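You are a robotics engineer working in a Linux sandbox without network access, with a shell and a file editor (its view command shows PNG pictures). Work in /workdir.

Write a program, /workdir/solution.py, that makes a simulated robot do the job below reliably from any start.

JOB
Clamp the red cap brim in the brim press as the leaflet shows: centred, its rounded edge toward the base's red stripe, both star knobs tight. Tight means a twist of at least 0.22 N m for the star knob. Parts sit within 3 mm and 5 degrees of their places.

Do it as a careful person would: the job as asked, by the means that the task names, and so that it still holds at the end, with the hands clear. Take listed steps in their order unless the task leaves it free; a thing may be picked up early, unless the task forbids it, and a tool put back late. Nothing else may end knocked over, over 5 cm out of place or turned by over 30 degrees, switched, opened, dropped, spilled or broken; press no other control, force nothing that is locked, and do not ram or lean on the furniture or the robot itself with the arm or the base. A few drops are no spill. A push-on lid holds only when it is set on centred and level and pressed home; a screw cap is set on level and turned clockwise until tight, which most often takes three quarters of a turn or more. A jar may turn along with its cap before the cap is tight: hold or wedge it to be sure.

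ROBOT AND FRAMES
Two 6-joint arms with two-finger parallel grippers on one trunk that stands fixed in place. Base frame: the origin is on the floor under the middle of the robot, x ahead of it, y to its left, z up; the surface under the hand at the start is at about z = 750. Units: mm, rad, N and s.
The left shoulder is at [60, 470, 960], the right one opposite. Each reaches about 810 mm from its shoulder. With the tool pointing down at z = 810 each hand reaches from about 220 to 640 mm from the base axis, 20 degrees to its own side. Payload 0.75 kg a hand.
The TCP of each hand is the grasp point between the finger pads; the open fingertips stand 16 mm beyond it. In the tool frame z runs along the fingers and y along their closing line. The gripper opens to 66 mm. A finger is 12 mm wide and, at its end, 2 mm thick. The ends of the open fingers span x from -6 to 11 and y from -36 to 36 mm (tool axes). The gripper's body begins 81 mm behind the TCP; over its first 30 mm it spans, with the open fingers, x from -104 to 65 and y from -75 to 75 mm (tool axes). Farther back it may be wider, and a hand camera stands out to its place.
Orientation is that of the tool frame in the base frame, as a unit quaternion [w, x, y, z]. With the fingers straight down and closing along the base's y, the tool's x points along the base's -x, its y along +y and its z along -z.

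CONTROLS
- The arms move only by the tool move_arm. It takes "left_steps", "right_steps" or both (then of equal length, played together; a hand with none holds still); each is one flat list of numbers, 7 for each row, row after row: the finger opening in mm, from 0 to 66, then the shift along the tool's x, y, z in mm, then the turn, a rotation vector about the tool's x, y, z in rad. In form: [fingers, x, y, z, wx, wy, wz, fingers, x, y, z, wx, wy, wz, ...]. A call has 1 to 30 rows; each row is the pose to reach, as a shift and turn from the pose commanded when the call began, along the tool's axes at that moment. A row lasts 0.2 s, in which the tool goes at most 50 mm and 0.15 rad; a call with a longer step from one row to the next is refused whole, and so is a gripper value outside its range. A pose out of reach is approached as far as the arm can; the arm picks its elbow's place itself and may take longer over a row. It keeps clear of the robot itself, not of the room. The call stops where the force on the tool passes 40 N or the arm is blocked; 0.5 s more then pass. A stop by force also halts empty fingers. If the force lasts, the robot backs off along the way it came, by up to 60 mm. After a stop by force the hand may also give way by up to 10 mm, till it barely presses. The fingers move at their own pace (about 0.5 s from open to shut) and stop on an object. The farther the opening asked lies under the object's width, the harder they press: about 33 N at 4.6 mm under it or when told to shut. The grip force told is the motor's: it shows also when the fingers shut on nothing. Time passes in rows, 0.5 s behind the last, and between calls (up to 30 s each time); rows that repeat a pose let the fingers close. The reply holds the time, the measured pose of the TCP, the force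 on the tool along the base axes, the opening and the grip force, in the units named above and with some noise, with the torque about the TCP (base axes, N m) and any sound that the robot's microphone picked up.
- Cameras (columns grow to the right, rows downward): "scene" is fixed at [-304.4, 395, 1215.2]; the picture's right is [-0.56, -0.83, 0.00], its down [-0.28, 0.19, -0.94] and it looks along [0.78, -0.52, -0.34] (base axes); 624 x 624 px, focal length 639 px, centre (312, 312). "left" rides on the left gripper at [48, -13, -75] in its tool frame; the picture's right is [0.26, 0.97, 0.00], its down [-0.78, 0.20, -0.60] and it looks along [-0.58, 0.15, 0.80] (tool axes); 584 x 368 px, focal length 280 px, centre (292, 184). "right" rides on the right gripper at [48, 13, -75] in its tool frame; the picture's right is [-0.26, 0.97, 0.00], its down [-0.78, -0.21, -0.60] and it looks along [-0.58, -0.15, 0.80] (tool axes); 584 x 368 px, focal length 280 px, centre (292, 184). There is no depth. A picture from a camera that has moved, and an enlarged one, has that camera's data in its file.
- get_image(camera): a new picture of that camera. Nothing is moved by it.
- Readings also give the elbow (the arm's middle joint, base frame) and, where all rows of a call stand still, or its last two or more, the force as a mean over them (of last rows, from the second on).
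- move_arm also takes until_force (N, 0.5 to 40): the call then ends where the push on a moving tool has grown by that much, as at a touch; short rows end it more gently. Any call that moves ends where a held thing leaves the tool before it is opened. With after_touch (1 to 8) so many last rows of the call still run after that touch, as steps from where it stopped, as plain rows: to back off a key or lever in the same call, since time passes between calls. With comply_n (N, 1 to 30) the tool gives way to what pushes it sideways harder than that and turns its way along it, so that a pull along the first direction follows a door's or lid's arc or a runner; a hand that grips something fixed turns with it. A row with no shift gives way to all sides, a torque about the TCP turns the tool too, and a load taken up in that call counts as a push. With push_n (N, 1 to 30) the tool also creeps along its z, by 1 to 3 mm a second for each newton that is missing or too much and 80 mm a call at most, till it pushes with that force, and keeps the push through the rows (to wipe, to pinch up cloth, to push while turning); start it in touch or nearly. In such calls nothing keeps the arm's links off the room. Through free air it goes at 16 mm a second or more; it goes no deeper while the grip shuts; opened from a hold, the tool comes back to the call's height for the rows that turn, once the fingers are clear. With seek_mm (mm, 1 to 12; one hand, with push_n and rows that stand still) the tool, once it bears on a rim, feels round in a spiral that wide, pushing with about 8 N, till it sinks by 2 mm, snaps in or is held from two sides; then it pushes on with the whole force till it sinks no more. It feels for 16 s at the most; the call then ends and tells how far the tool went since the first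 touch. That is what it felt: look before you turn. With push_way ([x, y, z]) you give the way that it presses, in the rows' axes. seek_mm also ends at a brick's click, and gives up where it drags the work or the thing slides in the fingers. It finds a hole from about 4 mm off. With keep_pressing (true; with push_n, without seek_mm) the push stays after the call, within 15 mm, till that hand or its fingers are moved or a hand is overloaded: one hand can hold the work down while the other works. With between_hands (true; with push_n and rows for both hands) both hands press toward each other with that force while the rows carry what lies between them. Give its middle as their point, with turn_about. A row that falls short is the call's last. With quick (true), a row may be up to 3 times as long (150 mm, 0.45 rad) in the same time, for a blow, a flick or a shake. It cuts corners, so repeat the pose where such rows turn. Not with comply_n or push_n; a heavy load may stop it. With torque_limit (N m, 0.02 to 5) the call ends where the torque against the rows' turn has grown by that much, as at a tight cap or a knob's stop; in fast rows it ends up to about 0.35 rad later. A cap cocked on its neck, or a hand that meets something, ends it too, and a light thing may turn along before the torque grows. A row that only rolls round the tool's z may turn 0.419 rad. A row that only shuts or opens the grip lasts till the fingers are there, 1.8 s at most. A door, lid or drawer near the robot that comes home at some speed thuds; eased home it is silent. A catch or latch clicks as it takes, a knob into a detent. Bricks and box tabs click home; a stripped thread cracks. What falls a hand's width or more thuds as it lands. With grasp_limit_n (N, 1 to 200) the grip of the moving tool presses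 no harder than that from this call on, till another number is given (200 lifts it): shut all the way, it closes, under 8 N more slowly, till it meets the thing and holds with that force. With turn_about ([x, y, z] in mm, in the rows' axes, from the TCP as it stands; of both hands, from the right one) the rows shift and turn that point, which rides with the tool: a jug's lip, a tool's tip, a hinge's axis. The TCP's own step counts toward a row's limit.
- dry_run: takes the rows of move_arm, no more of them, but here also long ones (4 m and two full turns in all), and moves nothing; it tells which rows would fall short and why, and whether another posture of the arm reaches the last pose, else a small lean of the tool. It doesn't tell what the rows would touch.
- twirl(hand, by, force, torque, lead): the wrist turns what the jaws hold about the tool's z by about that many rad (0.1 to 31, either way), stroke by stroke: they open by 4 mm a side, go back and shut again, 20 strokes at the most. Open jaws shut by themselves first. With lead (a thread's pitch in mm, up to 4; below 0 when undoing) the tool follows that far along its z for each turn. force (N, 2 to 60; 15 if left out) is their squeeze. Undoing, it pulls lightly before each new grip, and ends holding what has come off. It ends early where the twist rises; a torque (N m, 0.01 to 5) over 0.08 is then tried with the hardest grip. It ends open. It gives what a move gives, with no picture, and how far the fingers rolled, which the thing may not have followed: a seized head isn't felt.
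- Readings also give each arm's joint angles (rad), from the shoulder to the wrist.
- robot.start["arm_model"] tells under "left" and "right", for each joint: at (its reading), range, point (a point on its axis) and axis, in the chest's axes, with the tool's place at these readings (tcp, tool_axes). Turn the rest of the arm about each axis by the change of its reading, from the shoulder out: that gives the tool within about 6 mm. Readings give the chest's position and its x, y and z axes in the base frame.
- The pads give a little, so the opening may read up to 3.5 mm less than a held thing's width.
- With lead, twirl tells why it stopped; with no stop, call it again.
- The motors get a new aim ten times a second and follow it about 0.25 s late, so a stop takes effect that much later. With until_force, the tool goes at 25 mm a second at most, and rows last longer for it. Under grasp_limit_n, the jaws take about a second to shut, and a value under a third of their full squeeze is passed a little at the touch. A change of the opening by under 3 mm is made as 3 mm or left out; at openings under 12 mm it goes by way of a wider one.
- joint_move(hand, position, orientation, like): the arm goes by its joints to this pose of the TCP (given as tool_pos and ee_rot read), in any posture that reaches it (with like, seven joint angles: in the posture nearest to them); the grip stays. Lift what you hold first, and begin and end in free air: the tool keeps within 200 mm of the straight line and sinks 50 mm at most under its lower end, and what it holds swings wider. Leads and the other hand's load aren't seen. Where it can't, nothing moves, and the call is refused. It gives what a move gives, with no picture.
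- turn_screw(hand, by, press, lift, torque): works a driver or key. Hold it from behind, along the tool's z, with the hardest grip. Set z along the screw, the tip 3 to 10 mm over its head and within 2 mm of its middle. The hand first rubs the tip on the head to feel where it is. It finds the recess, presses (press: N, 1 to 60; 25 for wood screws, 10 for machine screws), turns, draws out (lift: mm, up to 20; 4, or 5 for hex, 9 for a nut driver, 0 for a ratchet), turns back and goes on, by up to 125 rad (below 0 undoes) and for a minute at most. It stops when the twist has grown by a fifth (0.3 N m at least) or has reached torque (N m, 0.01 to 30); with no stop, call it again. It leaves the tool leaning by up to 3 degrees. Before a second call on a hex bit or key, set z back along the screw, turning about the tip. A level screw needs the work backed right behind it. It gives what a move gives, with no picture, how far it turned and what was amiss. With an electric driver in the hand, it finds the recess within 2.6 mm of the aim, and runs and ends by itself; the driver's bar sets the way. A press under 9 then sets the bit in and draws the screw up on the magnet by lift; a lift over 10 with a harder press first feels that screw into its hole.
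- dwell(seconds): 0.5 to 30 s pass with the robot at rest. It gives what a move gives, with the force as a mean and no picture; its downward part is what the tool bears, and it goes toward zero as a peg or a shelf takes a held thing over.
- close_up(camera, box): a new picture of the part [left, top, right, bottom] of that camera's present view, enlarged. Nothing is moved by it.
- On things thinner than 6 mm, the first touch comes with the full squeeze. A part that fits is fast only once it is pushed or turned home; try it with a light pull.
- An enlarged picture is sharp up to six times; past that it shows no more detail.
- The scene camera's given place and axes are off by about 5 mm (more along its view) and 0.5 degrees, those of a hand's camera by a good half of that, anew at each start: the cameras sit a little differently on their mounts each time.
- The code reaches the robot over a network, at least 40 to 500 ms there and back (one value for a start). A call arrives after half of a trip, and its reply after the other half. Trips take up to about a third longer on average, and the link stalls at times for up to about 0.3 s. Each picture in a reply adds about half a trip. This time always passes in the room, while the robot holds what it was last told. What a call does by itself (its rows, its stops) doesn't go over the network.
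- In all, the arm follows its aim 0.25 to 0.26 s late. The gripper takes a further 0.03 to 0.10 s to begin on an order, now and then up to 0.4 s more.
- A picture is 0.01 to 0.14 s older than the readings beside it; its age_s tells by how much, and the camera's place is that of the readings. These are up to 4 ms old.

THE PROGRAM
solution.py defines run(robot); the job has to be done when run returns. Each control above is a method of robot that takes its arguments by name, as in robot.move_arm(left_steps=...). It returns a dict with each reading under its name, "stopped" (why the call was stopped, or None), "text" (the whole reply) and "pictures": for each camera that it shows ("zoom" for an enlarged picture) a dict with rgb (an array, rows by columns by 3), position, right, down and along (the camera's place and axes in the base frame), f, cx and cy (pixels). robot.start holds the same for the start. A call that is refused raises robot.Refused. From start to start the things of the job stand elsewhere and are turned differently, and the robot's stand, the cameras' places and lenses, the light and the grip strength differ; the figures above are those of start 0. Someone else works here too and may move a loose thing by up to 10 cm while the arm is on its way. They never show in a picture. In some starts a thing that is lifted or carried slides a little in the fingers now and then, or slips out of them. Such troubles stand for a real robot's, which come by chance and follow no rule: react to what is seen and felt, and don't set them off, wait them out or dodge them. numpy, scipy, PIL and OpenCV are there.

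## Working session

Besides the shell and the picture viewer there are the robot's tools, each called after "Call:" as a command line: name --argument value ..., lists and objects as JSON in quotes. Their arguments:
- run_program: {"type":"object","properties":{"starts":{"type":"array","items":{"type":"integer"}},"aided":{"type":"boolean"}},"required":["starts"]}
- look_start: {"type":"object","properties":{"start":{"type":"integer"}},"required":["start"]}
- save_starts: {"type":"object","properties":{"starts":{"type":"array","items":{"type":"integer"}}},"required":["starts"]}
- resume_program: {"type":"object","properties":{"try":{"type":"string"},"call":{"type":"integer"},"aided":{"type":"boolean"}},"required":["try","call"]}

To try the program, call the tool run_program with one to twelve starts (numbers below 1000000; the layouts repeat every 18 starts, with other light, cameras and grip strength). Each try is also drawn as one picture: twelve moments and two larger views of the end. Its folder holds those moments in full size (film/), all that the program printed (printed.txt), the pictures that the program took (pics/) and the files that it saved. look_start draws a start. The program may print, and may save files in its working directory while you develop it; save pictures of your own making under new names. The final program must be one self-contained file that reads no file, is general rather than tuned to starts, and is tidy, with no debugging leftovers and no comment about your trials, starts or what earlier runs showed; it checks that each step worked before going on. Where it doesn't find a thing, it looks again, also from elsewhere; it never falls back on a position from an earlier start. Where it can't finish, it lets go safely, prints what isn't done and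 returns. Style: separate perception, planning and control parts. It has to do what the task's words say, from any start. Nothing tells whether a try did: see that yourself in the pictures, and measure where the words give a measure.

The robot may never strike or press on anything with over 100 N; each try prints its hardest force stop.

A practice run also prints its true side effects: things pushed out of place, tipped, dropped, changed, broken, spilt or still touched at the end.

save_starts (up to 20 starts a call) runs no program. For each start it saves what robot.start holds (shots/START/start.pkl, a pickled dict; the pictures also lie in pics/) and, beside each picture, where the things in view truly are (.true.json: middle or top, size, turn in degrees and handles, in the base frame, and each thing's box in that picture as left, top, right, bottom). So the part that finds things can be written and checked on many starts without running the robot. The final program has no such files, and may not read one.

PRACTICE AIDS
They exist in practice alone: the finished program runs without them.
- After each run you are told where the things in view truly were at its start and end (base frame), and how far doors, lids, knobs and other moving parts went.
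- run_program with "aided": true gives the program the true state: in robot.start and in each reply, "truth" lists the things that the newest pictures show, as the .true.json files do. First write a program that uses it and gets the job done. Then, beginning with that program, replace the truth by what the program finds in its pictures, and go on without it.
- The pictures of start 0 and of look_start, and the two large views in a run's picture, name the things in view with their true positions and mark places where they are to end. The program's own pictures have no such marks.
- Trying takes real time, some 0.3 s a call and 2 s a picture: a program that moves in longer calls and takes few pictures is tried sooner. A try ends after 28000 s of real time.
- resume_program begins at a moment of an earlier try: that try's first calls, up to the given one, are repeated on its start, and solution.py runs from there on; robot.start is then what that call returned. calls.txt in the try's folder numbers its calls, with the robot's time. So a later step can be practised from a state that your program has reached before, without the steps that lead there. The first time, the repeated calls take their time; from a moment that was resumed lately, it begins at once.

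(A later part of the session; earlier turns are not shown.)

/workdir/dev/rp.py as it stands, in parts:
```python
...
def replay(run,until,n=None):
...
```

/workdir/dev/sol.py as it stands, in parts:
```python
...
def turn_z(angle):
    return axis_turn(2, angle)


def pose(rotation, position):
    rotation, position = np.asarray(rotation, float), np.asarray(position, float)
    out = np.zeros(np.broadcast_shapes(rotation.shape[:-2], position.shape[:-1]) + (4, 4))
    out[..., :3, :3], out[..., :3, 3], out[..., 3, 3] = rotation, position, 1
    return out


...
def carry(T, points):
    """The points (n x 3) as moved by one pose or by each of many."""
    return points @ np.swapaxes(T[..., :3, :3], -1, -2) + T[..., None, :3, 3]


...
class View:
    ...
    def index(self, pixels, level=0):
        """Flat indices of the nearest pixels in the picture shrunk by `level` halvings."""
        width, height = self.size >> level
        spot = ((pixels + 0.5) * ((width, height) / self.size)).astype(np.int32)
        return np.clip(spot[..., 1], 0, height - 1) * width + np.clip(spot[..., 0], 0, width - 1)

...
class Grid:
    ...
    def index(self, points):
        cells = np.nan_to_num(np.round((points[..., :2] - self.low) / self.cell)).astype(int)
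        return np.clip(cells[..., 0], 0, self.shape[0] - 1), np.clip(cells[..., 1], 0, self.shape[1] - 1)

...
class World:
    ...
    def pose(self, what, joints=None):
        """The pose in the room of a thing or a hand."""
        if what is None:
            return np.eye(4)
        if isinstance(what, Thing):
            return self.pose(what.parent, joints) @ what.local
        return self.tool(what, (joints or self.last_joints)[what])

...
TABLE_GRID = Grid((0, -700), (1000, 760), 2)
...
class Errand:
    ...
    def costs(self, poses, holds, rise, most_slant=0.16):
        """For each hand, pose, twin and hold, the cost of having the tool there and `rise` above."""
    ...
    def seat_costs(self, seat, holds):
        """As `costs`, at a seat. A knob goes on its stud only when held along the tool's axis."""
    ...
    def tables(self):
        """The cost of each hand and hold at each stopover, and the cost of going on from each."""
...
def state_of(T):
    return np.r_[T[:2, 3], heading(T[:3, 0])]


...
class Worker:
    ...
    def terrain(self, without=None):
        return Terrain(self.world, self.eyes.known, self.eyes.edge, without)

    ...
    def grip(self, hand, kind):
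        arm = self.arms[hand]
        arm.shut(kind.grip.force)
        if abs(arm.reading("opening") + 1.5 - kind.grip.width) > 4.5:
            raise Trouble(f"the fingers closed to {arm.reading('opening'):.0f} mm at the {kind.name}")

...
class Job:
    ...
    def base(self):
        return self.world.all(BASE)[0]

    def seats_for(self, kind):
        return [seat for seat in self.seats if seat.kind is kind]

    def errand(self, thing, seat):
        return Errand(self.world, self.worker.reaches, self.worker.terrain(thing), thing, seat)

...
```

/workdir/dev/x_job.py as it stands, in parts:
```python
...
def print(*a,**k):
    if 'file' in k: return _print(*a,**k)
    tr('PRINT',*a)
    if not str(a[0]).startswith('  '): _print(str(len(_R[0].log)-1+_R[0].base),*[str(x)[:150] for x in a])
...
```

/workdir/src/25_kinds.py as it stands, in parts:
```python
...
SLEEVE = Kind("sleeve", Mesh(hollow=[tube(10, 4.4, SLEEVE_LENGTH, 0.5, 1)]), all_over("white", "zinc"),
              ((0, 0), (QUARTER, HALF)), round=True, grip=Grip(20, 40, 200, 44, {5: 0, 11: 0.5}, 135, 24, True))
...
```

View /workdir/v/a.png

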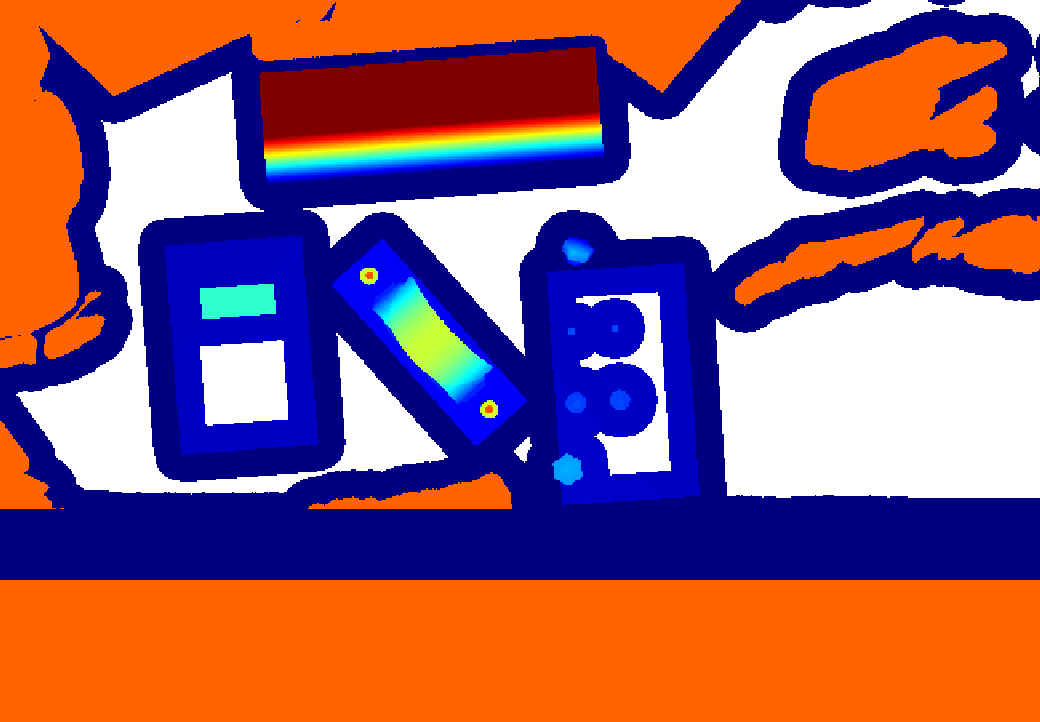

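```bash
cd /workdir/dev && cat > b9.py <<'E'
from rp import *
job=replay('027_start105',164)
w,e,k=job.world,job.eyes,job.worker
seat=job.seats_for(SLEEVE)[1];u=seat.thing;er=job.errand(u,seat)
T=w.pose(u);print(T.round(2),'edge',e.edge, state_of(job.base.local), (job.base.local@seat.local)[:3,3])
holds,fees=SLEEVE.grip.holds
print(len(holds),len(SLEEVE.twins))
level = turn_z(np.arctan2(-T[2, 0], T[2, 1]))
here = er.costs((T @ level)[None], holds, er.RISE, 0.5)[:, 0] + fees
print('tilt',np.degrees(np.arccos(-holds[:,2,2])).round(), holds[:,:3,3].round().tolist())
print('here',here.min(1).round(1))
print('seat',er.seat_costs(seat,holds).min(1).round(1))
print(len(er.stopovers), er.tables[0].round(1))
H=er.terrain.heights
im=cv2.applyColorMap(((H-750)*2.2).clip(0,255).astype('uint8'),cv2.COLORMAP_JET)
im[er.terrain.free_radius>32]=255
i,j=TABLE_GRID.index(carry(T,SLEEVE.cloud));im[i,j]=(255,0,255)
cv2.imwrite('/workdir/v/a.png',cv2.resize(im[::-1,::-1][50:,50:700],None,fx=1.6,fy=1.6,interpolation=0))
E
OMP_NUM_THREADS=1 timeout 550 python b9.py 2>&1 | tail -30; cat ../src/25_kinds.py
```

```text
   miss sleeve [-101.9  -99.3   -4.8] [60.2 66.3  4.5]
Trouble: the right arm was stopped: stopped in row 6 (right hand): the held thing left the tool; the commanded pose is now the measured one.
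   miss sleeve [  3. -86.  -5.] [ 21.1 -86.8  -2.2]
Trouble: no hand can bring the sleeve to its place.
[[  0.73  -0.01   0.69 447.25]
 [  0.69   0.01  -0.73  -9.72]
 [ -0.     1.     0.01 759.19]
 [  0.     0.     0.     1.  ]] edge 180.0 [317.21  38.8    2.12] [375.33 -56.94 764.1 ]
74 48
tilt [135. 135. 128. 128. 120. 120. 113. 113. 105. 105.  97.  97.  90.  90.  82.  82.  75.  75.  67.  67.  60.  60.  52.  52.  45.  45.  38.  38.  30.  30.  22.  22.  15.  15.   7.   7.   0.   0.   8.   8.  15.  15.  23.
  23.  30.  30.  38.  38.  45.  45.  52.  52.  60.  60.  68.  68.  75.  75.  83.  83.  90.  90.  98.  98. 105. 105. 112. 112. 120. 120. 128. 128. 135. 135.] [[4.0, 0.0, 40.0], [6.0, 0.0, 34.0], [4.0, 0.0, 41.0], [7.0, 0.0, 35.0], [4.0, 0.0, 42.0], [8.0, 0.0, 36.0], [5.0, 0.0, 42.0], [9.0, 0.0, 37.0], [5.0, 0.0, 43.0], [10.0, 0.0, 38.0], [5.0, 0.0, 43.0], [11.0, 0.0, 40.0], [5.0, 0.0, 44.0], [11.0, 0.0, 41.0], [5.0, 0.0, 45.0], [11.0, 0.0, 42.0], [5.0, 0.0, 45.0], [11.0, 0.0, 44.0], [5.0, 0.0, 46.0], [11.0, 0.0, 45.0], [4.0, 0.0, 46.0], [11.0, 0.0, 47.0], [4.0, 0.0, 47.0], [11.0, 0.0, 48.0], [4.0, 0.0, 48.0], [10.0, 0.0, 50.0], [3.0, 0.0, 48.0], [9.0, 0.0, 51.0], [2.0, 0.0, 48.0], [8.0, 0.0, 52.0], [2.0, 0.0, 49.0], [7.0, 0.0, 53.0], [1.0, 0.0, 49.0], [6.0, 0.0, 54.0], [1.0, 0.0, 49.0], [4.0, 0.0, 55.0], [-0.0, 0.0, 49.0], [3.0, 0.0, 55.0], [-1.0, 0.0, 49.0], [2.0, 0.0, 55.0], [-1.0, 0.0, 49.0], [0.0, 0.0, 55.0], [-2.0, 0.0, 49.0], [-1.0, 0.0, 55.0], [-2.0, 0.0, 48.0], [-3.0, 0.0, 55.0], [-3.0, 0.0, 48.0], [-4.0, 0.0, 55.0], [-4.0, 0.0, 48.0], [-6.0, 0.0, 54.0], [-4.0, 0.0, 47.0], [-7.0, 0.0, 53.0], [-4.0, 0.0, 46.0], [-8.0, 0.0, 52.0], [-5.0, 0.0, 46.0], [-9.0, 0.0, 51.0], [-5.0, 0.0, 45.0], [-10.0, 0.0, 50.0], [-5.0, 0.0, 45.0], [-11.0, 0.0, 48.0], [-5.0, 0.0, 44.0],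 [-11.0, 0.0, 47.0], [-5.0, 0.0, 43.0], [-11.0, 0.0, 46.0], [-5.0, 0.0, 43.0], [-11.0, 0.0, 44.0], [-5.0, 0.0, 42.0], [-11.0, 0.0, 43.0], [-4.0, 0.0, 42.0], [-11.0, 0.0, 41.0], [-4.0, 0.0, 41.0], [-11.0, 0.0, 40.0], [-4.0, 0.0, 40.0], [-10.0, 0.0, 38.0]]
here [[inf inf inf inf inf inf inf inf inf inf inf inf inf inf inf inf inf 2.7 inf 3.  inf inf inf inf inf inf inf inf inf inf inf inf inf inf inf inf inf inf inf inf inf inf inf inf inf inf inf inf inf inf inf inf inf inf
  inf inf inf inf inf inf inf inf inf inf inf inf inf 3.  inf 3.4 inf inf inf inf]
 [inf inf inf inf inf inf inf inf inf inf inf inf inf inf inf inf inf inf inf inf inf inf inf inf inf inf inf inf inf inf inf inf inf inf inf inf inf inf inf inf inf inf inf inf inf inf inf inf inf inf inf inf inf inf
  inf inf inf inf inf 7.5 inf inf inf inf inf inf inf inf inf inf inf inf inf inf]]
seat [[inf inf inf inf inf inf inf inf inf inf inf inf inf inf inf inf inf inf inf inf inf inf 2.7 3.4 2.1 2.8 2.2 2.2 1.8 1.1 0.9 0.9 0.9 0.8 inf inf inf inf inf inf 0.2 0.3 0.5 0.5 1.  0.9 1.5 1.5 2.1 2.1 2.8 2.8 inf inf
  inf inf inf inf inf inf inf inf inf inf inf inf inf inf inf inf inf inf inf inf]
 [7.2 2.2 4.9 3.6 inf inf inf inf inf inf inf inf inf inf inf inf inf inf inf inf inf inf 3.3 3.3 1.9 2.  1.4 1.5 0.9 0.9 0.7 0.6 0.3 0.3 0.1 0.1 0.  0.  0.1 0.1 0.2 0.2 0.5 0.5 1.  1.  1.5 1.5 2.2 2.1 2.9 2.9 inf inf
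  inf inf inf inf inf inf inf inf inf inf inf inf inf inf inf inf inf inf 3.9 2.6]]
113 [[inf 5.9 inf 6.6 inf inf inf inf inf inf inf inf inf inf inf inf inf inf inf inf inf inf 2.7 3.4 2.1 2.8 2.2 2.2 1.8 1.1 0.9 0.9 0.9 0.8 3.2 3.2 3.1 3.1 3.1 3.1 0.2 0.3 0.5 0.5 1.  0.9 1.5 1.5 2.1 2.1 2.8 2.8 inf inf
  inf inf inf inf inf inf inf inf inf inf inf inf inf inf inf inf inf inf 7.2 6.2]
 [7.2 2.2 4.9 3.6 inf inf inf inf inf inf inf inf inf inf inf inf inf inf inf inf inf inf 3.3 3.3 1.9 2.  1.4 1.5 0.9 0.9 0.7 0.6 0.3 0.3 0.1 0.1 0.  0.  0.1 0.1 0.2 0.2 0.5 0.5 1.  1.  1.5 1.5 2.2 2.1 2.9 2.9 inf inf
  inf inf inf inf inf inf inf inf inf inf inf inf inf inf inf inf inf inf 3.9 2.6]]

WHOLE, HALF, QUARTER = 2 * np.pi, np.pi, np.pi / 2
WIDE_OPEN = 66.0


@dataclass(eq=False)
class Grip:
    """How a kind of thing is held: across its y, at a station on its z, the tool tilted about its y."""
    width: float
    opening: float                       # of the fingers on their way to it
    force: float
    station: float
    depths: dict                         # how far beyond the TCP the station may lie: what that costs
    most_tilt: int                       # degrees
    spins: int                           # the turns about its z that make no difference
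    reversible: bool = False             # upside down makes no difference either
    weight: float = 0.0
    bother: float = 3.0                  # what it costs to put it down and take it up again

    @cached_property
    def holds(self):
        """The tool's poses in the thing's axes, and the cost of each."""
        tilts = np.radians(np.arange(-self.most_tilt, self.most_tilt + 1, 7.5))
        yaw, tilt, depth = (a.ravel() for a in np.meshgrid((0, HALF)[:1 + self.spins % 2], tilts, list(self.depths)))
        poses = shift(z=self.station) @ tool_down(yaw, tilt) @ shift(-3.0 * (depth > 8), 0, -depth)
        return poses, np.array([self.depths[value] for value in depth])


def everywhere(points):
    return np.ones(len(points), bool)


@dataclass(eq=False)
class Kind:
    """What is known of a kind of thing before it is seen."""
    name: str
    mesh: Mesh
    coats: tuple                         # (materials, the points of the surface that show them)
    rests: tuple = ((0.0, WHOLE),)       # (roll about x, the turn after which it looks the same)
    lifts: tuple = (0.0,)                # heights above a board at which holders offer it
    round: bool = False                  # turns freely about its own z
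    plain: object = everywhere           # tells where the mesh's edges show plainly in pictures
    leans: bool = False                  # may lie aslant over the edge of a board
    holders: tuple = ()                  # (half x, half y, top, x, y) of the posts that stand on it
    sure_score: float = 0.66             # with which a candidate is believed at once
    grip: Grip = None

    @cached_property
    def colours(self):
        return tuple(name for colours, _ in self.coats for name in colours)

    @property
    def small(self):
        return self.mesh.radius < 50

    @cached_property
    def surface(self):
        return self.mesh.scatter(400)

    @cached_property
    def cloud(self):
        """Points about 2 mm apart on the thing and its holders."""
        meshes = [self.mesh] + [Mesh(block(a, b, 0, top, x, y)) for a, b, top, x, y in self.holders]
        return np.vstack([mesh.scatter(int(mesh.areas.sum() / 3))[0] for mesh in meshes])

    @cached_property
    def twins(self):
        """The motions after which the thing is as good as before."""
        spins = turn_z(np.arange(self.grip.spins) * WHOLE / self.grip.spins)
        flip = shift(z=2 * self.mesh.middle[2]) @ turn_x(HALF)
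        return np.vstack([spins, flip @ spins]) if self.grip.reversible else spins

    def middle_at(self, T):
        return carry(T, self.mesh.middle[None])[..., 0, :]

    def resting(self, roll, yaw, x, y, floor):
        """The pose with the middle over (x, y) and the lowest point at the height `floor`."""
        rolled = turn_x(roll) @ shift(*-self.mesh.middle)
        return shift(x, y, floor - carry(rolled, self.mesh.vertices)[:, 2].min()) @ turn_z(yaw) @ rolled


def all_over(*colours):
    return ((colours, everywhere),)


def plain_on_base(points):
    """The stripe outshines the plate's edge beside it, and the rails' tops outshine their feet."""
    x, y, z = points.T
    return (y > -41) & ((np.abs(x) > 90) | (np.abs(y) > 30) | (z > PLATE_TOP + 4))


BASE = Kind("press base", base_mesh(),
            ((("steel", "black"), lambda p: (p[:, 1] > -30) & (p[:, 2] < PLATE_TOP + 0.05)),
             (("stripe",), lambda p: (np.abs(p[:, 1] + 36) < 3) & (p[:, 2] > PLATE_TOP + 0.05))),
            plain=plain_on_base, sure_score=0.5)
BRIM_BOARD = Kind("brim board", Mesh(block(130, 85, 0, BOARD_TOP)), all_over("board", "mould", "brim"),
                  ((0, HALF),), holders=((18, 45, 50, 55, 0),))
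CLAMP_BOARD = Kind("clamp board", Mesh(block(145, 85, 0, BOARD_TOP)), all_over("board", "mould"), ((0, HALF),),
                   holders=tuple((3, 3, 23, x, y) for x in (-20, 70) for y in (5, 60)))
LEAFLET = Kind("leaflet", Mesh(stack((0, -210, 210, -96, -94), (265, -210, 210, 37, 39))), all_over("white"))
LOWER = Kind("lower mould", lower_mould_mesh(), all_over("mould"), ((0, HALF), (QUARTER, WHOLE)), leans=True,
             grip=Grip(46, WIDE_OPEN, 200, 34, {0: 0}, 45, 2, weight=1.6, bother=5))
UPPER = Kind("upper mould", upper_mould_mesh(), all_over("mould"), ((0, HALF), (QUARTER, WHOLE), (HALF, HALF)),
             plain=lambda p: (np.abs(p[:, 0]) > 77) | (np.abs(p[:, 2] - BAR_BOTTOM) > 0.6),
             leans=True, grip=Grip(40, 60, 200, 36, {9: 0}, 37.5, 2, weight=1.2, bother=9))
BRIM = Kind("brim", brim_mesh(), all_over("brim"), ((0, WHOLE), (HALF, WHOLE)), lifts=(0, 11), leans=True,
            grip=Grip(58, WIDE_OPEN, 5, 36.5, {9: 0}, 45, 1, bother=7))
SLEEVE = Kind("sleeve", Mesh(hollow=[tube(10, 4.4, SLEEVE_LENGTH, 0.5, 1)]), all_over("white", "zinc"),
              ((0, 0), (QUARTER, HALF)), round=True, grip=Grip(20, 40, 200, 44, {5: 0, 11: 0.5}, 135, 24, True))
WASHER = Kind("washer", Mesh(hollow=[tube(12, 4.35, WASHER_THICKNESS, 0.5, 0.5)]), all_over("white", "zinc"),
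              ((0, 0), (0.55, WHOLE)), lifts=(0, 10), round=True, leans=True,
              grip=Grip(24, 42, 200, 1.5, {12: 0, 15: 2}, 45, 24, True, bother=7))
KNOB = Kind("star knob", knob_mesh(),
            ((("black", "steel"), lambda p: p[:, 2] > 9.6), (("brass",), lambda p: p[:, 2] < 9.4)),
            ((0, WHOLE / 6), (1.0, WHOLE), (QUARTER, WHOLE), (HALF, WHOLE / 6)),
            grip=Grip(35, 56, 200, 18, {6: 0, 11: 0.7, 15: 2}, 180, 24, bother=2))
RIGID = (BASE, LOWER, UPPER)             # the long parts, which move as one once they are put together
FINGERS = {side: Kind("finger", finger_mesh(side, FINGER_TIP), all_over("black"), plain=lambda p: p[:, 2] > -28)
           for side in (1, -1)}
FINGER_HULLS = {side: finger_mesh(side, FINGER_TIP + FINGER_ROOT, 0.7) for side in (1, -1)}
STAND = Mesh(block(300, 650, STAND_TOP - 40, STAND_TOP, x=STAND_FRONT - 310))
GRIPPER_BODY = Mesh(stack((-81, -104, 65, -75, 75), (-200, -60, 40, -75, 75)))
```

View /workdir/v/a.png

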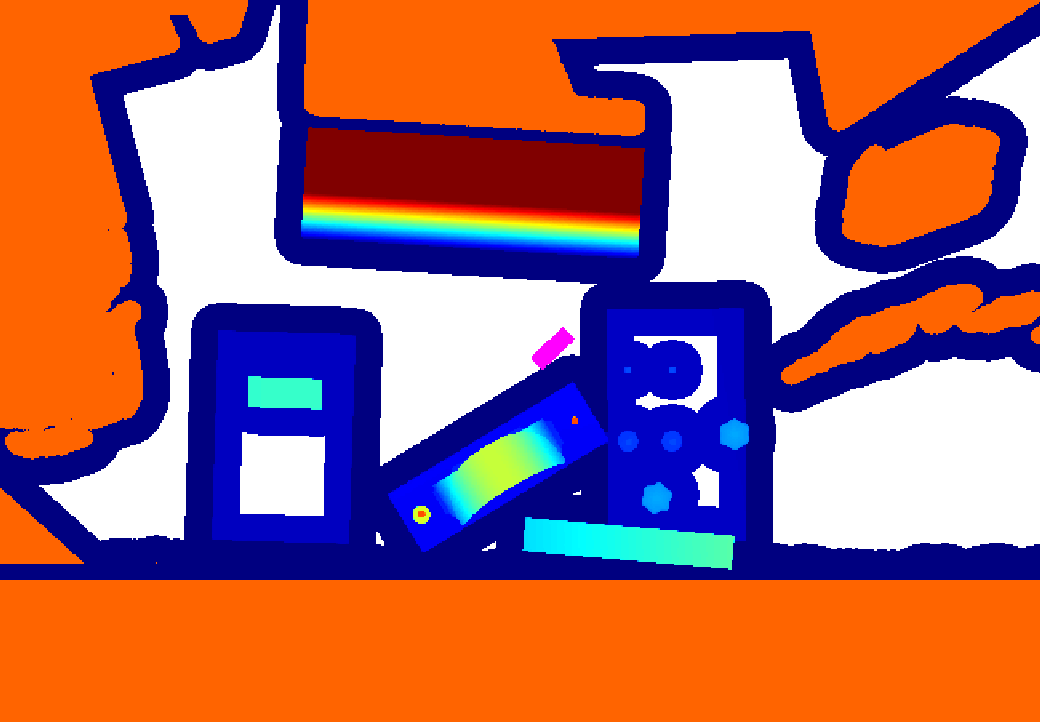

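```bash
cd /workdir && grep -oE "^\[[0-9]+ |lowe[0-9]+" runs/027_start98/trace.txt | tr '\n' ' ' | sed 's/\[/\n[/g' | grep lowe | awk '{$1=$1};1' | tr '\n' ' ' | cut -c1-2500; sed -n 1,200p src/35_world.py
```

```text
[43 lowe84 lowe81 [45 lowe100 [109 lowe93 [111 lowe95 [115 lowe98 [117 lowe99 [119 lowe80 lowe94 [122 lowe94 [137 lowe58 [142 lowe63 lowe53 [142 lowe66 lowe59 [146 lowe80 [154 lowe86 [154 lowe86 lowe96 [154 lowe75 lowe91 [154 lowe92 [154 lowe89 [154 lowe91 lowe91 [170 lowe48 [172 lowe50 lowe55 [174 lowe60 [180 lowe78 [182 lowe91 lowe80 [186 lowe82 lowe94 [190 lowe60 lowe57 [190 lowe60 lowe57 [234 lowe19 lowe65 lowe18 [234 lowe57 lowe60 [236 lowe57 lowe39 [238 lowe95 [246 lowe66 lowe56 [246 lowe73 lowe90 [263 lowe71 [265 lowe55 lowe43 lowe68 [269 lowe76 lowe71 [273 lowe50 lowe41 [292 lowe52 lowe58 [328 lowe73 lowe74 [438 lowe64 lowe70 [438 lowe53 lowe63 lowe62 [440 lowe90 [442 lowe100 [450 lowe69 lowe67 [450 lowe42 lowe51 lowe38 [452 lowe50 [454 lowe63 [462 lowe50 lowe61 [462 lowe44 lowe54 lowe43 [464 lowe38 lowe100 [466 lowe100 [474 lowe36 lowe71 lowe50 [474 lowe4 lowe36 lowe28 [476 lowe5 lowe66 lowe12 [478 lowe8 lowe98 [485 lowe31 lowe53 lowe32 [494 lowe0 lowe58 lowe84 [502 lowe77 lowe72 [511 lowe46 lowe70 lowe72 [520 lowe48 lowe100 [528 lowe100 [536 lowe100 [560 lowe50 lowe55 [560 lowe36 lowe76 lowe40 [566 lowe56 lowe82 [566 lowe16 lowe22 lowe24 lowe8 [566 lowe35 lowe72 lowe66 

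# ======================================================================================
# Perception: one estimate of where the things, the hands and the cameras truly are
# ======================================================================================

@dataclass(eq=False)
class Thing:
    """A thing, with its pose in its parent: the room (None), a hand or another thing."""
    kind: Kind
    parent: object
    local: np.ndarray
    slot: slice = None
    prior: tuple = None
    plainness: float = 1.0   # how well its edges show in this light


def spread_of(kind, T, across, up, tilt, yaw):
    """The covariance of twist for these deviations, in the parent's axes about the middle."""
    about = adjoint(inv(T) @ shift(*carry(T, kind.mesh.middle)[0]))
    return about @ np.diag(np.square([across, across, up, tilt, tilt, yaw])) @ about.T


class World:
    """An iterated Kalman filter over the things' poses and the errors of arms and cameras.

    An arm's errors are the pose of its stand, joint offsets, flex under its own weight,
    the camera's mount, and a slack that is renewed as the arm moves.
    """

    ARM_ERRORS = {"stand": [4, 4, 4, 0.012, 0.012, 0.001], "joints": [0.035] * 6,
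                  "flex": [1e-6, 0.015, 0.015, 0.006, 0.006, 1e-6], "slack": [0.001] * 6,
                  "mount": [2.7, 2.7, 4.5, 0.006, 0.006, 0.006]}
    SCENE_ERROR = [5, 5, 9, 0.009, 0.009, 0.009]
    SIGHTING_ERROR = np.diag(np.square([0.1] * 3 + [0.0005] * 3))

    def __init__(self, start):
        self.arms = {hand: Kinematics(start, hand) for hand in HANDS}
        errors = {(hand, name): size for hand in HANDS for name, size in self.ARM_ERRORS.items()}
        errors["scene", "mount"] = self.SCENE_ERROR
        self.slots = {key: slice(6 * i, 6 * i + 6) for i, key in enumerate(errors)}
        self.sizes = np.concatenate(list(errors.values()))
        self.cov = np.diag(self.sizes ** 2)
        self.errors = np.zeros(len(self.cov))
        self.mounts = {name: camera_pose(picture) for name, picture in start["pictures"].items()}
        for hand in HANDS:
            self.mounts[hand] = inv(self.arms[hand].start_tool) @ self.mounts[hand]
        self.last_joints = {hand: self.arms[hand].read(start) for hand in HANDS}
        self.things = []

    def all(self, kind):
        return [thing for thing in self.things if thing.kind is kind]

    def missing(self, kind):
        """How many are still to be found: there are two of each small thing, and one of the others."""
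        return 1 + kind.small - len(self.all(kind))

    # ---- poses

    def error(self, *key):
        return self.errors[self.slots[key]]

    def stand(self, hand):
        at = shift(*self.arms[hand].shoulder)
        return at @ nudge(self.error(hand, "stand")) @ inv(at)

    def bend(self, hand, q):
        """How far the true joint angles lie from those read."""
        return (self.error(hand, "joints") + self.error(hand, "slack")
                + self.error(hand, "flex") * self.arms[hand].loads(q))

    def tool(self, hand, q):
        """The true tool poses for these joint readings."""
        return self.stand(hand) @ self.arms[hand].tool(q + self.bend(hand, q))

    def joints_for(self, hand, T):
        """The joint readings for these true tool poses; NaN beyond the reach."""
        q = self.arms[hand].solve(inv(self.stand(hand)) @ T)
        return q - self.bend(hand, q - self.error(hand, "joints"))

    def mount(self, camera):
        return self.mounts[camera] @ nudge(self.error(camera, "mount"))

    def pose(self, what, joints=None):
        """The pose in the room of a thing or a hand."""
        if what is None:
            return np.eye(4)
        if isinstance(what, Thing):
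            return self.pose(what.parent, joints) @ what.local
        return self.tool(what, (joints or self.last_joints)[what])

    def camera(self, view):
        return self.pose(view.camera if view.camera in HANDS else None, view.joints) @ self.mount(view.camera)

    def motion(self, what, joints):
        """How each entry of the state moves a thing or a hand, as twists in the room."""
        if isinstance(what, Thing):
            out = self.motion(what.parent, joints)
            if what.slot:
                out[:, what.slot] = adjoint(self.pose(what, joints))
            return out
        out = np.zeros((6, len(self.cov)))
        if what in HANDS:
            arm, q = self.arms[what], joints[what]
            screws = adjoint(self.stand(what)) @ arm.screws(q + self.bend(what, q))
            out[:, self.slots[what, "stand"]] = adjoint(shift(*arm.shoulder))
            out[:, self.slots[what, "joints"]] = out[:, self.slots[what, "slack"]] = screws
            out[:, self.slots[what, "flex"]] = screws * arm.loads(q)
        return out

    def relative(self, view, thing):
        """A thing's pose in a camera, and how the state moves it there (in the thing's axes)."""
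        T, camera = self.pose(thing, view.joints), self.camera(view)
        motion = self.motion(thing, view.joints) - self.motion(view.camera, view.joints)
        motion[:, self.slots[view.camera, "mount"]] -= adjoint(camera)
        return inv(camera) @ T, adjoint(inv(T)) @ motion

    # ---- changes

    def add(self, kind, local, spread, parent=None):
        thing = Thing(kind, parent, local, slice(len(self.cov), len(self.cov) + 6))
        self.cov = np.pad(self.cov, (0, 6))
        self.things.append(thing)
        self.put(thing, parent, local, spread)
        return thing

    def put(self, thing, parent, local, spread):
        """Forget what was known of a thing's pose and take this instead."""
        thing.parent, thing.local, thing.prior = parent, local, (local, spread)
        self.cov[thing.slot] = self.cov[:, thing.slot] = 0
        self.cov[thing.slot, thing.slot] = spread

    def redefine(self, thing, twin):
        """Take other axes for a thing that looks the same in them."""
        thing.local = thing.local @ twin
        self.cov[thing.slot] = adjoint(inv(twin)) @ self.cov[thing.slot]
        self.cov[:, thing.slot] = self.cov[:, thing.slot] @ adjoint(inv(twin)).T

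    def loosen(self, thing, spread):
        self.cov[thing.slot, thing.slot] += spread

    def follow(self, joints):
        """Take new joint readings; the farther an arm went, the less of its slack remains."""
        for hand in HANDS:
            kept = np.exp(-norm(joints[hand] - self.last_joints[hand]) / 0.4)
            slot = self.slots[hand, "slack"]
            self.errors[slot] *= kept
            self.cov[slot] *= kept
            self.cov[:, slot] *= kept
            self.cov[slot, slot] += (1 - kept ** 2) * np.diag(np.square(self.ARM_ERRORS["slack"]))
        self.last_joints = dict(joints)

    def correct(self, step):
        self.errors += step[:len(self.errors)]
        for thing in self.things:
            thing.local = thing.local @ nudge(step[thing.slot])

    def absorb(self, view, thing, found):
        """Update the state with a fit whose pose is in the camera's axes."""
        total = np.zeros(len(self.cov))
        for _ in range(3):
            T, slope = self.relative(view, thing)
            lever = self.cov @ slope.T
            gain = np.linalg.inv(np.eye(6) + found.information @ (slope @ lever + self.SIGHTING_ERROR))
            step = lever @ gain @ (found.pull - found.information @ (offset(found.pose, T) - slope @ total))
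            self.correct(step - total)
            total = step
        self.cov -= lever @ gain @ found.information @ lever.T
        self.cov = (self.cov + self.cov.T) / 2

    def slack_in(self, slope):
        """The covariance of a sighting's twist that no lasting error of the arms explains."""
        columns = [slope[:, self.slots[hand, "slack"]] * self.ARM_ERRORS["slack"] for hand in HANDS]
        return sum(part @ part.T for part in columns) + self.SIGHTING_ERROR

    def adjust(self, sightings, tolerances):
        """Solve afresh from the priors and many (view, thing, fit); odd ones lose their weight."""
        count = len(self.errors)
        for tolerance in tolerances:
            information, pull = np.zeros_like(self.cov), np.zeros(len(self.cov))
            information[:count, :count], pull[:count] = np.diag(self.sizes ** -2), -self.errors / self.sizes ** 2
            for thing in self.things:
                stiffness = information[thing.slot, thing.slot] = np.linalg.inv(thing.prior[1])
                pull[thing.slot] = -stiffness @ offset(thing.prior[0], thing.local)
            for view, thing, found in sightings:
                T, slope = self.relative(view, thing)
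                gain = np.linalg.inv(np.eye(6) + found.information @ self.slack_in(slope) * tolerance ** 2)
                for hand in HANDS:
                    slope[:, self.slots[hand, "slack"]] = 0
                miss = offset(found.pose, T)
                gain *= found.match ** 2 / (1 + miss @ gain @ found.information @ miss / 12)
                information += slope.T @ gain @ found.information @ slope
                pull += slope.T @ gain @ (found.pull - found.information @ miss)
            self.cov = np.linalg.inv(information)
            self.correct(self.cov @ pull)


def camera_pose(picture):
    axes = [picture["right"], picture["down"], picture["along"]]
    return pose(square_up(np.transpose(axes)), picture["position"])
```

```bash
cd /workdir && grep -E "miss brim|CENTRE|TIGHTEN" runs/027_start98/trace.txt | cut -c1-120; cat dev/br.py | head -30; python dev/br.py 027 2>&1 | tail -20
```

```text
[122 300s] PRINT    miss brim [  61.  -271.3   -9.7] [ -0.3   0.2 127.3]
[137 328s] PRINT    miss brim [-1.  -0.8  0.8] [-0.3  0.4 -0. ]
[142 341s] PRINT    miss brim [-0.8 -0.2  0.2] [ 0.5 -0.5 -0.1]
[186 440s] PRINT    miss brim [-0.5 -0.2  0.7] [ 0.1 -0.8 -0.2]
[190 448s] PRINT    miss brim [-0.5 -0.1  0.4] [ 0.7 -0.4 -0.2]
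[230 519s] PRINT    miss brim [-0.5 -0.3  0.5] [ 0.1 -0.5 -0.1]
[234 528s] PRINT    miss brim [-0.2 -2.2 -1.5] [ 1.7 -0.3  0.2]
[234 528s] CENTRE right  brim -2.1997619589128874
[242 544s] PRINT    miss brim [-0.2 -0.2 -1.5] [ 1.7 -0.3  0.2]
[246 552s] PRINT    miss brim [-0.   0.8  0.5] [ 0.6  0.3 -0. ]
[336 727s] TIGHTEN star knob
[434 931s] PRINT    miss brim [-0.3  1.1  0.2] [ 1.  -0.  -0.3]
[438 939s] PRINT    miss brim [0.1 1.9 0.4] [0.9 0.2 0. ]
[438 939s] CENTRE right  brim 1.8666266094838306
[446 956s] PRINT    miss brim [0.1 0.  0.4] [0.9 0.2 0. ]
[450 963s] PRINT    miss brim [-0.8 -2.5 -1.2] [ 0.6 -0.  -1.7]
[450 963s] CENTRE right  brim -2.5149788502382933
[458 980s] PRINT    miss brim [-0.7 -0.5 -1.1] [ 0.6 -0.  -1.7]
[462 987s] PRINT    miss brim [-0.9 -3.7 -2.2] [ 0.1 -0.2 -0.4]
[462 987s] CENTRE right  brim -3.746639714851341
[470 1004s] PRINT    miss brim [-0.9 -1.7 -2.2] [ 0.1 -0.2 -0.4]
[474 1011s] PRINT    miss brim [-1.  -1.5  0.7] [-1.1  0.8 -0.5]
[474 1011s] TIGHTEN star knob
[555 1182s] PRINT    miss brim [-0.9 -0.2  0.1] [ 0.4  0.1 -0.2]
[560 1190s] PRINT    miss brim [-0.9  1.2  0.1] [ 2.  -0.4 -0.1]
[566 1205s] PRINT    miss brim [-0.3  0.7  0.4] [ 1.1  0.1 -0.1]
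"""python br.py 024 : brim believed vs true (aided)"""
import glob,re,numpy as np,sys,pickle
np.set_printoptions(precision=1,suppress=True,linewidth=200)
for run in sorted(sum([glob.glob('/workdir/runs/%s*'%a) for a in sys.argv[1:]],[])):
    try: log=pickle.load(open(run+'/log.pkl','rb'))
    except Exception: continue
    T={};S=[]
    for e in log:
        for t in e[2].get('truth',[]): T[t['name']]=t
        if 'cap brim' in T and 'press base' in T:
            b,c=T['press base'],T['cap brim'];a=np.radians(b['yaw']);d=np.subtract(c['centre'],b['centre'])
            S.append('%.1f,%.1f,%d'%(d[0]*np.cos(a)+d[1]*np.sin(a),-d[0]*np.sin(a)+d[1]*np.cos(a)-5,(c['yaw']-b['yaw']+180)%360-180))
        else: S.append('')
    out=[]
    for l in open(run+'/trace.txt'):
        m=re.match(r'\[(\d+) .*miss brim \[(.*?)\] \[(.*?)\]',l)
        if m:
            v=[float(x) for x in (m.group(2)+' '+m.group(3)).split()]
            if abs(v[0])+abs(v[1])<15 and int(m.group(1))<len(S): out.append('%s:(%.1f,%.1f,%d)/(%s)'%(m.group(1),v[0],v[1],v[5],S[int(m.group(1))]))
    o={x.split(':')[0]:x for x in out}
    print(run[-11:],*o.values())
27_start100 131:(1.1,-0.9,0)/(1.0,-0.6,0) 135:(0.5,-1.0,0)/(1.0,-0.6,0) 183:(0.4,-0.9,0)/(1.0,-0.6,0) 187:(0.4,-1.0,0)/(1.0,-0.6,0) 209:(0.4,-1.0,0)/(1.0,-0.6,0) 214:(-0.1,-0.8,0)/(1.0,-0.6,0) 473:(0.3,-0.9,0)/(0.3,-0.0,0) 478:(0.1,-0.9,0)/(0.3,-0.0,0) 560:(0.2,-0.9,0)/(0.5,-1.4,0) 566:(0.2,-1.1,0)/(0.5,-1.4,0) 572:(0.1,-1.3,0)/(0.5,-1.4,0)
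27_start102 109:(-0.1,0.0,0)/(-0.3,0.4,0) 113:(-0.6,0.1,0)/(-0.3,0.4,0) 152:(-0.4,0.2,0)/(-0.3,0.4,0) 156:(-0.5,0.5,0)/(-0.3,0.4,0) 172:(-0.6,0.0,0)/(-0.3,0.4,0) 176:(-0.3,-4.0,0)/(-0.3,0.4,0) 184:(-0.4,-2.0,0)/(0.4,-0.9,0) 188:(-0.3,-0.4,0)/(0.4,-0.9,0) 376:(0.1,-1.2,0)/(0.4,-0.9,0) 380:(-0.1,-1.2,0)/(0.4,-0.9,0) 458:(0.2,-1.2,0)/(0.1,-1.8,0) 463:(-0.4,-1.3,0)/(0.1,-1.8,0) 469:(0.2,-1.4,0)/(0.1,-1.8,0)
27_start105 123:(-1.0,-0.8,0)/(0.3,-0.5,0) 127:(-0.3,-0.4,0)/(0.3,-0.5,0)
027_start91 146:(-1.0,0.3,0)/(-0.8,0.8,0) 151:(-0.2,0.6,0)/(-0.8,0.8,0) 197:(-0.3,0.7,0)/(-0.8,0.8,0) 201:(0.0,0.6,0)/(-0.8,0.8,0) 217:(-0.0,0.6,0)/(-0.8,0.8,0) 221:(-0.1,0.9,0)/(-0.8,0.8,0) 369:(0.4,0.5,0)/(0.1,-0.0,0) 373:(0.2,0.7,0)/(0.1,-0.0,0) 450:(-0.1,0.1,0)/(-0.0,-0.0,0) 455:(-0.1,0.6,0)/(-0.0,-0.0,0) 461:(0.1,0.7,0)/(-0.0,-0.0,0)
027_start92 139:(1.4,-1.1,0)/(1.1,-1.0,0) 144:(1.2,-1.0,0)/(1.1,-1.0,0) 177:(1.2,-1.0,0)/(1.1,-1.0,0) 182:(0.7,-0.9,0)/(1.1,-1.0,0) 198:(0.8,-0.8,0)/(1.1,-1.0,0) 203:(1.0,-0.7,0)/(1.1,-1.0,0) 366:(0.8,-0.9,0)/(0.4,-0.5,0) 371:(0.6,-0.9,0)/(0.4,-0.5,0) 447:(0.6,-0.8,0)/(-0.1,-1.4,0) 453:(0.6,-1.2,0)/(-0.1,-1.4,0) 459:(0.5,-1.3,0)/(-0.1,-1.4,0)
027_start93 184:(-0.6,-0.4,0)/(0.4,-0.0,0) 189:(-0.3,-0.2,0)/(0.4,-0.0,0) 224:(-0.1,-0.1,0)/(0.4,-0.0,0) 229:(-0.2,-0.1,0)/(0.4,-0.0,0)
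027_start98 137:(-1.0,-0.8,0)/(-0.7,-0.6,0) 142:(-0.8,-0.2,0)/(-0.7,-0.6,0) 186:(-0.5,-0.2,0)/(-0.7,-0.6,0) 190:(-0.5,-0.1,0)/(-0.7,-0.6,0) 230:(-0.5,-0.3,0)/(-0.7,-0.6,0) 234:(-0.2,-2.2,0)/(-0.7,-0.6,0) 242:(-0.2,-0.2,0)/(-0.5,0.8,0) 246:(-0.0,0.8,0)/(-0.5,0.8,0) 434:(-0.3,1.1,0)/(-0.3,0.8,0) 438:(0.1,1.9,0)/(-0.3,0.8,0) 446:(0.1,0.0,0)/(-0.3,0.8,0) 450:(-0.8,-2.5,-1)/(-0.3,0.8,0) 458:(-0.7,-0.5,-1)/(-0.0,-1.4,0) 462:(-0.9,-3.7,0)/(-0.0,-1.4,0) 470:(-0.9,-1.7,0)/(-0.0,-1.4,0) 474:(-1.0,-1.5,0)/(-0.0,-1.4,0) 555:(-0.9,-0.2,0)/(-0.7,-0.6,0) 560:(-0.9,1.2,0)/(-0.7,-0.6,0) 566:(-0.3,0.7,0)/(-0.7,-0.6,0)
```

```bash
cd /workdir && awk -F'[][ ]' '$2>=246 && $2<=330' runs/027_start100/trace.txt | grep -vE " at (left|right) " | cut -c1-170 | head -70
```

```text
[248 574s] see right 246 pres68 pres75 leaf73 B47 B55 B64 uppe94 lowe75 lowe78 brim87 slee100 star93 star89 wash90 wash92
[248 574s] see right 248 pres61 pres48 B81 uppe99 brim100 star97 star93 wash92 wash47 wash44
[248 574s] PRINT    miss washer [284.3  21.2 -82.4] [-1.4 -1.2  6.6]
[248 574s] PRINT    miss washer [284.3  21.2 -82.4] [-1.4 -1.2  6.6]
[248 574s] TAKE washer left 
[251 585s] see left 251 pres23 pres66 B100 uppe91 star100 star95 wash48 wash61 wash64
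[253 588s] see left 253 pres30 pres36 B95 uppe96 slee100 star81 star100 wash73 wash63 wash64
[255 593s] PRINT Trouble: the fingers closed to 0 mm at the washer.
[264 609s] see right 262 pres87 pres89 leaf98 B100 B100 uppe67 uppe67 brim86 slee100 star87 star92 wash88 wash14 wash45
[264 609s] see right 264 pres70 pres70 leaf75 B48 B48 B70 uppe66 uppe71 lowe60 lowe63 brim85 slee92 star94 star84 wash92 wash26 wash70
[264 609s] REFIND washer 
[271 628s] see right 266 pres67 pres65 B21 B58 uppe87 uppe84 lowe87 lowe87 brim89 slee67 wash96
[271 628s] see right 268 pres37 pres43 pres55 B87 uppe86 uppe88 brim92 star88 star87 wash90
[271 628s] see right 271 pres64 pres61 B94 uppe77 uppe60 lowe46 brim93 slee91 star83 star91 wash73
[271 628s] cand washer 56@[280, -53, 752] 10@[365, 8, 771]
[275 642s] see right 273 pres79 pres84 leaf98 B100 B76 uppe75 uppe76 brim83 slee100 star86 wash84
[275 642s] see right 275 pres70 pres72 leaf75 B45 B50 B70 uppe76 uppe79 lowe72 lowe65 brim83 slee88 star95 star87 wash89
[275 642s] cand washer 58@[280, -53, 752] 39@[497, 142, 838]
[282 662s] see right 277 pres84 B97 uppe68 star77 star93
[282 662s] see right 279 pres71 pres72 B66 uppe84 uppe84 lowe83 lowe83 brim85 star98 star80
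[282 662s] see right 282 pres15 pres43 pres22 B98 brim35 star77 star92
[282 662s] cand washer 52@[280, -53, 752] 44@[498, 142, 838]
[287 685s] see left 285 pres83 leaf96 B82 uppe80 uppe80 slee100
[287 685s] see left 287 pres89 B99 uppe87 uppe84 slee100
[287 685s] cand washer 52@[280, -53, 752] 18@[498, 146, 837]
[294 709s] see right 290 B67 star96
[294 709s] see right 292 B60 star100
[294 709s] see right 294 pres76 B94 star92 star94
[294 709s] cand washer 51@[280, -54, 751] 47@[490, 141, 765]
[299 733s] see left 297 pres93 leaf83 B87 uppe84 uppe81 slee100
[299 733s] see left 299 pres93 leaf100 B100 B93 uppe82 uppe82 brim89 star100 star100
[299 733s] cand washer 53@[280, -53, 752] 49@[491, 140, 766]
[306 760s] see right 302 pres72 pres72 leaf83 B75 uppe97 lowe88 lowe90 slee70 wash86
[306 760s] see right 304 pres69 pres67 leaf93 B41 B82 B68 uppe82 uppe82 lowe50 lowe48 brim54 slee97 star93 star96
[306 760s] see right 306 pres81 pres82 B27 B96 uppe66 uppe66 lowe98 brim96 star97 wash79
[306 760s] cand washer 55@[279, -53, 751] 44@[491, 141, 768]
[310 780s] see right 308 pres32 pres36 pres32 B100 B98 uppe90 uppe90 lowe52 lowe50 lowe53 brim83 slee100 wash81
[310 780s] see right 310 pres87 pres86 B94 uppe78 uppe75 lowe48 brim84 slee92 star87 star92 wash77
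[310 780s] cand washer 53@[280, -53, 752] 40@[491, 140, 765]
[316 802s] see right 312 pres76 B84 star83 star87
[316 802s] see right 314
[316 802s] see right 316 leaf100 B100
[323 816s] see left 319 pres100 B99 uppe100 slee100
[323 816s] see left 321 leaf80 B92
[323 816s] see left 323 leaf100 B98
[323 816s] cand washer 53@[280, -53, 752] 37@[785, 586, 751]
[323 816s] see right 266 pres65 pres65 B13 B66 uppe96 lowe86 lowe88 brim89 slee67 wash92 wash71
[323 816s] see right 268 pres50 pres36 pres54 B84 uppe87 uppe88 brim95 star95 star87 wash90 wash55
[323 816s] see right 271 pres63 pres63 B92 uppe79 uppe54 lowe64 brim97 slee85 star87 star94 wash75 wash47
[323 816s] see right 273 pres81 pres84 leaf98 B100 B68 uppe74 uppe73 lowe59 brim83 slee100 star86 wash85 wash48 wash38
[323 816s] see right 275 pres71 pres71 leaf72 B36 B45 B68 uppe78 uppe81 lowe72 lowe68 brim81 slee90 star95 star87 wash90 wash85
[323 816s] see right 277 pres86 B96 uppe52 star86 star93
[323 816s] see right 279 pres70 pres72 B44 B71 uppe86 uppe87 lowe80 lowe85 brim83 star96 star73 wash48 wash48
[323 816s] see right 282 pres33 pres46 pres43 B96 brim82 star76 star92 wash64
[323 816s] see left 285 pres86 leaf87 B79 uppe82 uppe83 slee100
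[323 816s] see left 287 pres89 B100 uppe86 uppe84 slee100
[323 816s] see right 290 B63 star96
[323 816s] see right 292 B60 star100
[323 816s] see right 294 pres44 pres74 B97 star83 star94 wash86
[323 816s] see left 297 pres34 pres86 leaf83 B87 uppe96 slee100
[323 816s] see left 299 pres88 pres89 leaf100 B74 B94 uppe85 uppe84 brim92 star100 star100 wash61
[323 816s] see right 302 pres68 pres70 leaf80 B76 uppe94 lowe88 lowe87 slee73 wash90
[323 816s] see right 304 pres69 pres66 leaf93 B26 B63 B71 uppe85 uppe85 lowe50 lowe51 brim44 brim62 slee97 star94 star100 wash95
[323 816s] see right 306 pres81 pres82 B26 B73 uppe78 uppe80 lowe100 brim95 star95 wash79
[323 816s] see right 308 pres35 pres36 pres29 B100 B96 uppe91 uppe92 lowe53 lowe68 lowe58 brim88 slee100 wash79 wash57
[323 816s] see right 310 pres87 pres84 B94 uppe80 uppe80 lowe44 brim87 slee89 star87 star90 wash75 wash51
[323 816s] see right 312 pres86 B94 star86 star87
[323 816s] see right 314
[323 816s] see right 316 leaf100 B100
[323 816s] see left 319 pres100 B99 uppe100 slee100
```

```bash
cd /workdir && grep -E "see (left|right) (174|176) " runs/027_start102/trace.txt; grep -E "see (left|right) (232|234|448|450|460|462) " runs/027_start98/trace.txt; cat dev/ob.py; python dev/ob.py 027_start102 174 176; cp v/a.png v/b.png;  python dev/ob.py 027_start98 232 234 448 450
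```

```text
[176 397s] see right 174 pres55 pres76 pres63 B76 uppe88 uppe94 lowe35 lowe29 brim97
[176 397s] see right 176 pres34 pres73 pres72 leaf100 B44 B50 uppe17 uppe97 lowe82 lowe82 brim36 brim97 star74 star100 wash91
[234 528s] see right 232 pres70 pres70 leaf45 leaf73 B96 B51 uppe60 uppe61 lowe19 lowe65 lowe18 brim93 slee47 slee77
[234 528s] see right 234 pres95 B5 B97 uppe94 lowe57 lowe60 brim77 brim91 star85 wash95 wash87
[450 963s] see right 448 pres95 B26 B98 uppe95 lowe69 lowe67 brim89 star92
[450 963s] see right 450 pres48 pres71 pres63 leaf78 B90 B62 uppe50 uppe54 lowe42 lowe51 lowe38 brim37 brim84 slee5 slee91 star22 star96 wash81
[462 987s] see right 460 pres96 B18 B95 uppe96 lowe50 lowe61 brim85 star70 star92
[462 987s] see right 462 pres52 pres73 pres73 leaf79 B92 B66 uppe56 uppe63 lowe44 lowe54 lowe43 brim55 brim87 slee51 slee64 star71 star45 wash40
import sys,glob,cv2,numpy as np
run=glob.glob('/workdir/runs/'+sys.argv[1])[0];ims=[]
for n in sys.argv[2:]:
    im=cv2.imread(f'{run}/obs_{n.split(":")[0]}.jpg')
    if ':' in n:
        x,y,s=map(int,n.split(':')[1].split(','));w,h=584//s,368//s;x=min(max(x-w//2,0),584-w);y=min(max(y-h//2,0),368-h);im=cv2.resize(im[y:y+h,x:x+w],(584,368),interpolation=cv2.INTER_CUBIC)
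    ims.append(cv2.resize(im,(584,368)))
c=2 if len(ims)<5 else 3
while len(ims)%c: ims.append(0*ims[0])
cv2.imwrite('/workdir/v/a.png',np.vstack([np.hstack(ims[i:i+c]) for i in range(0,len(ims),c)]))
```

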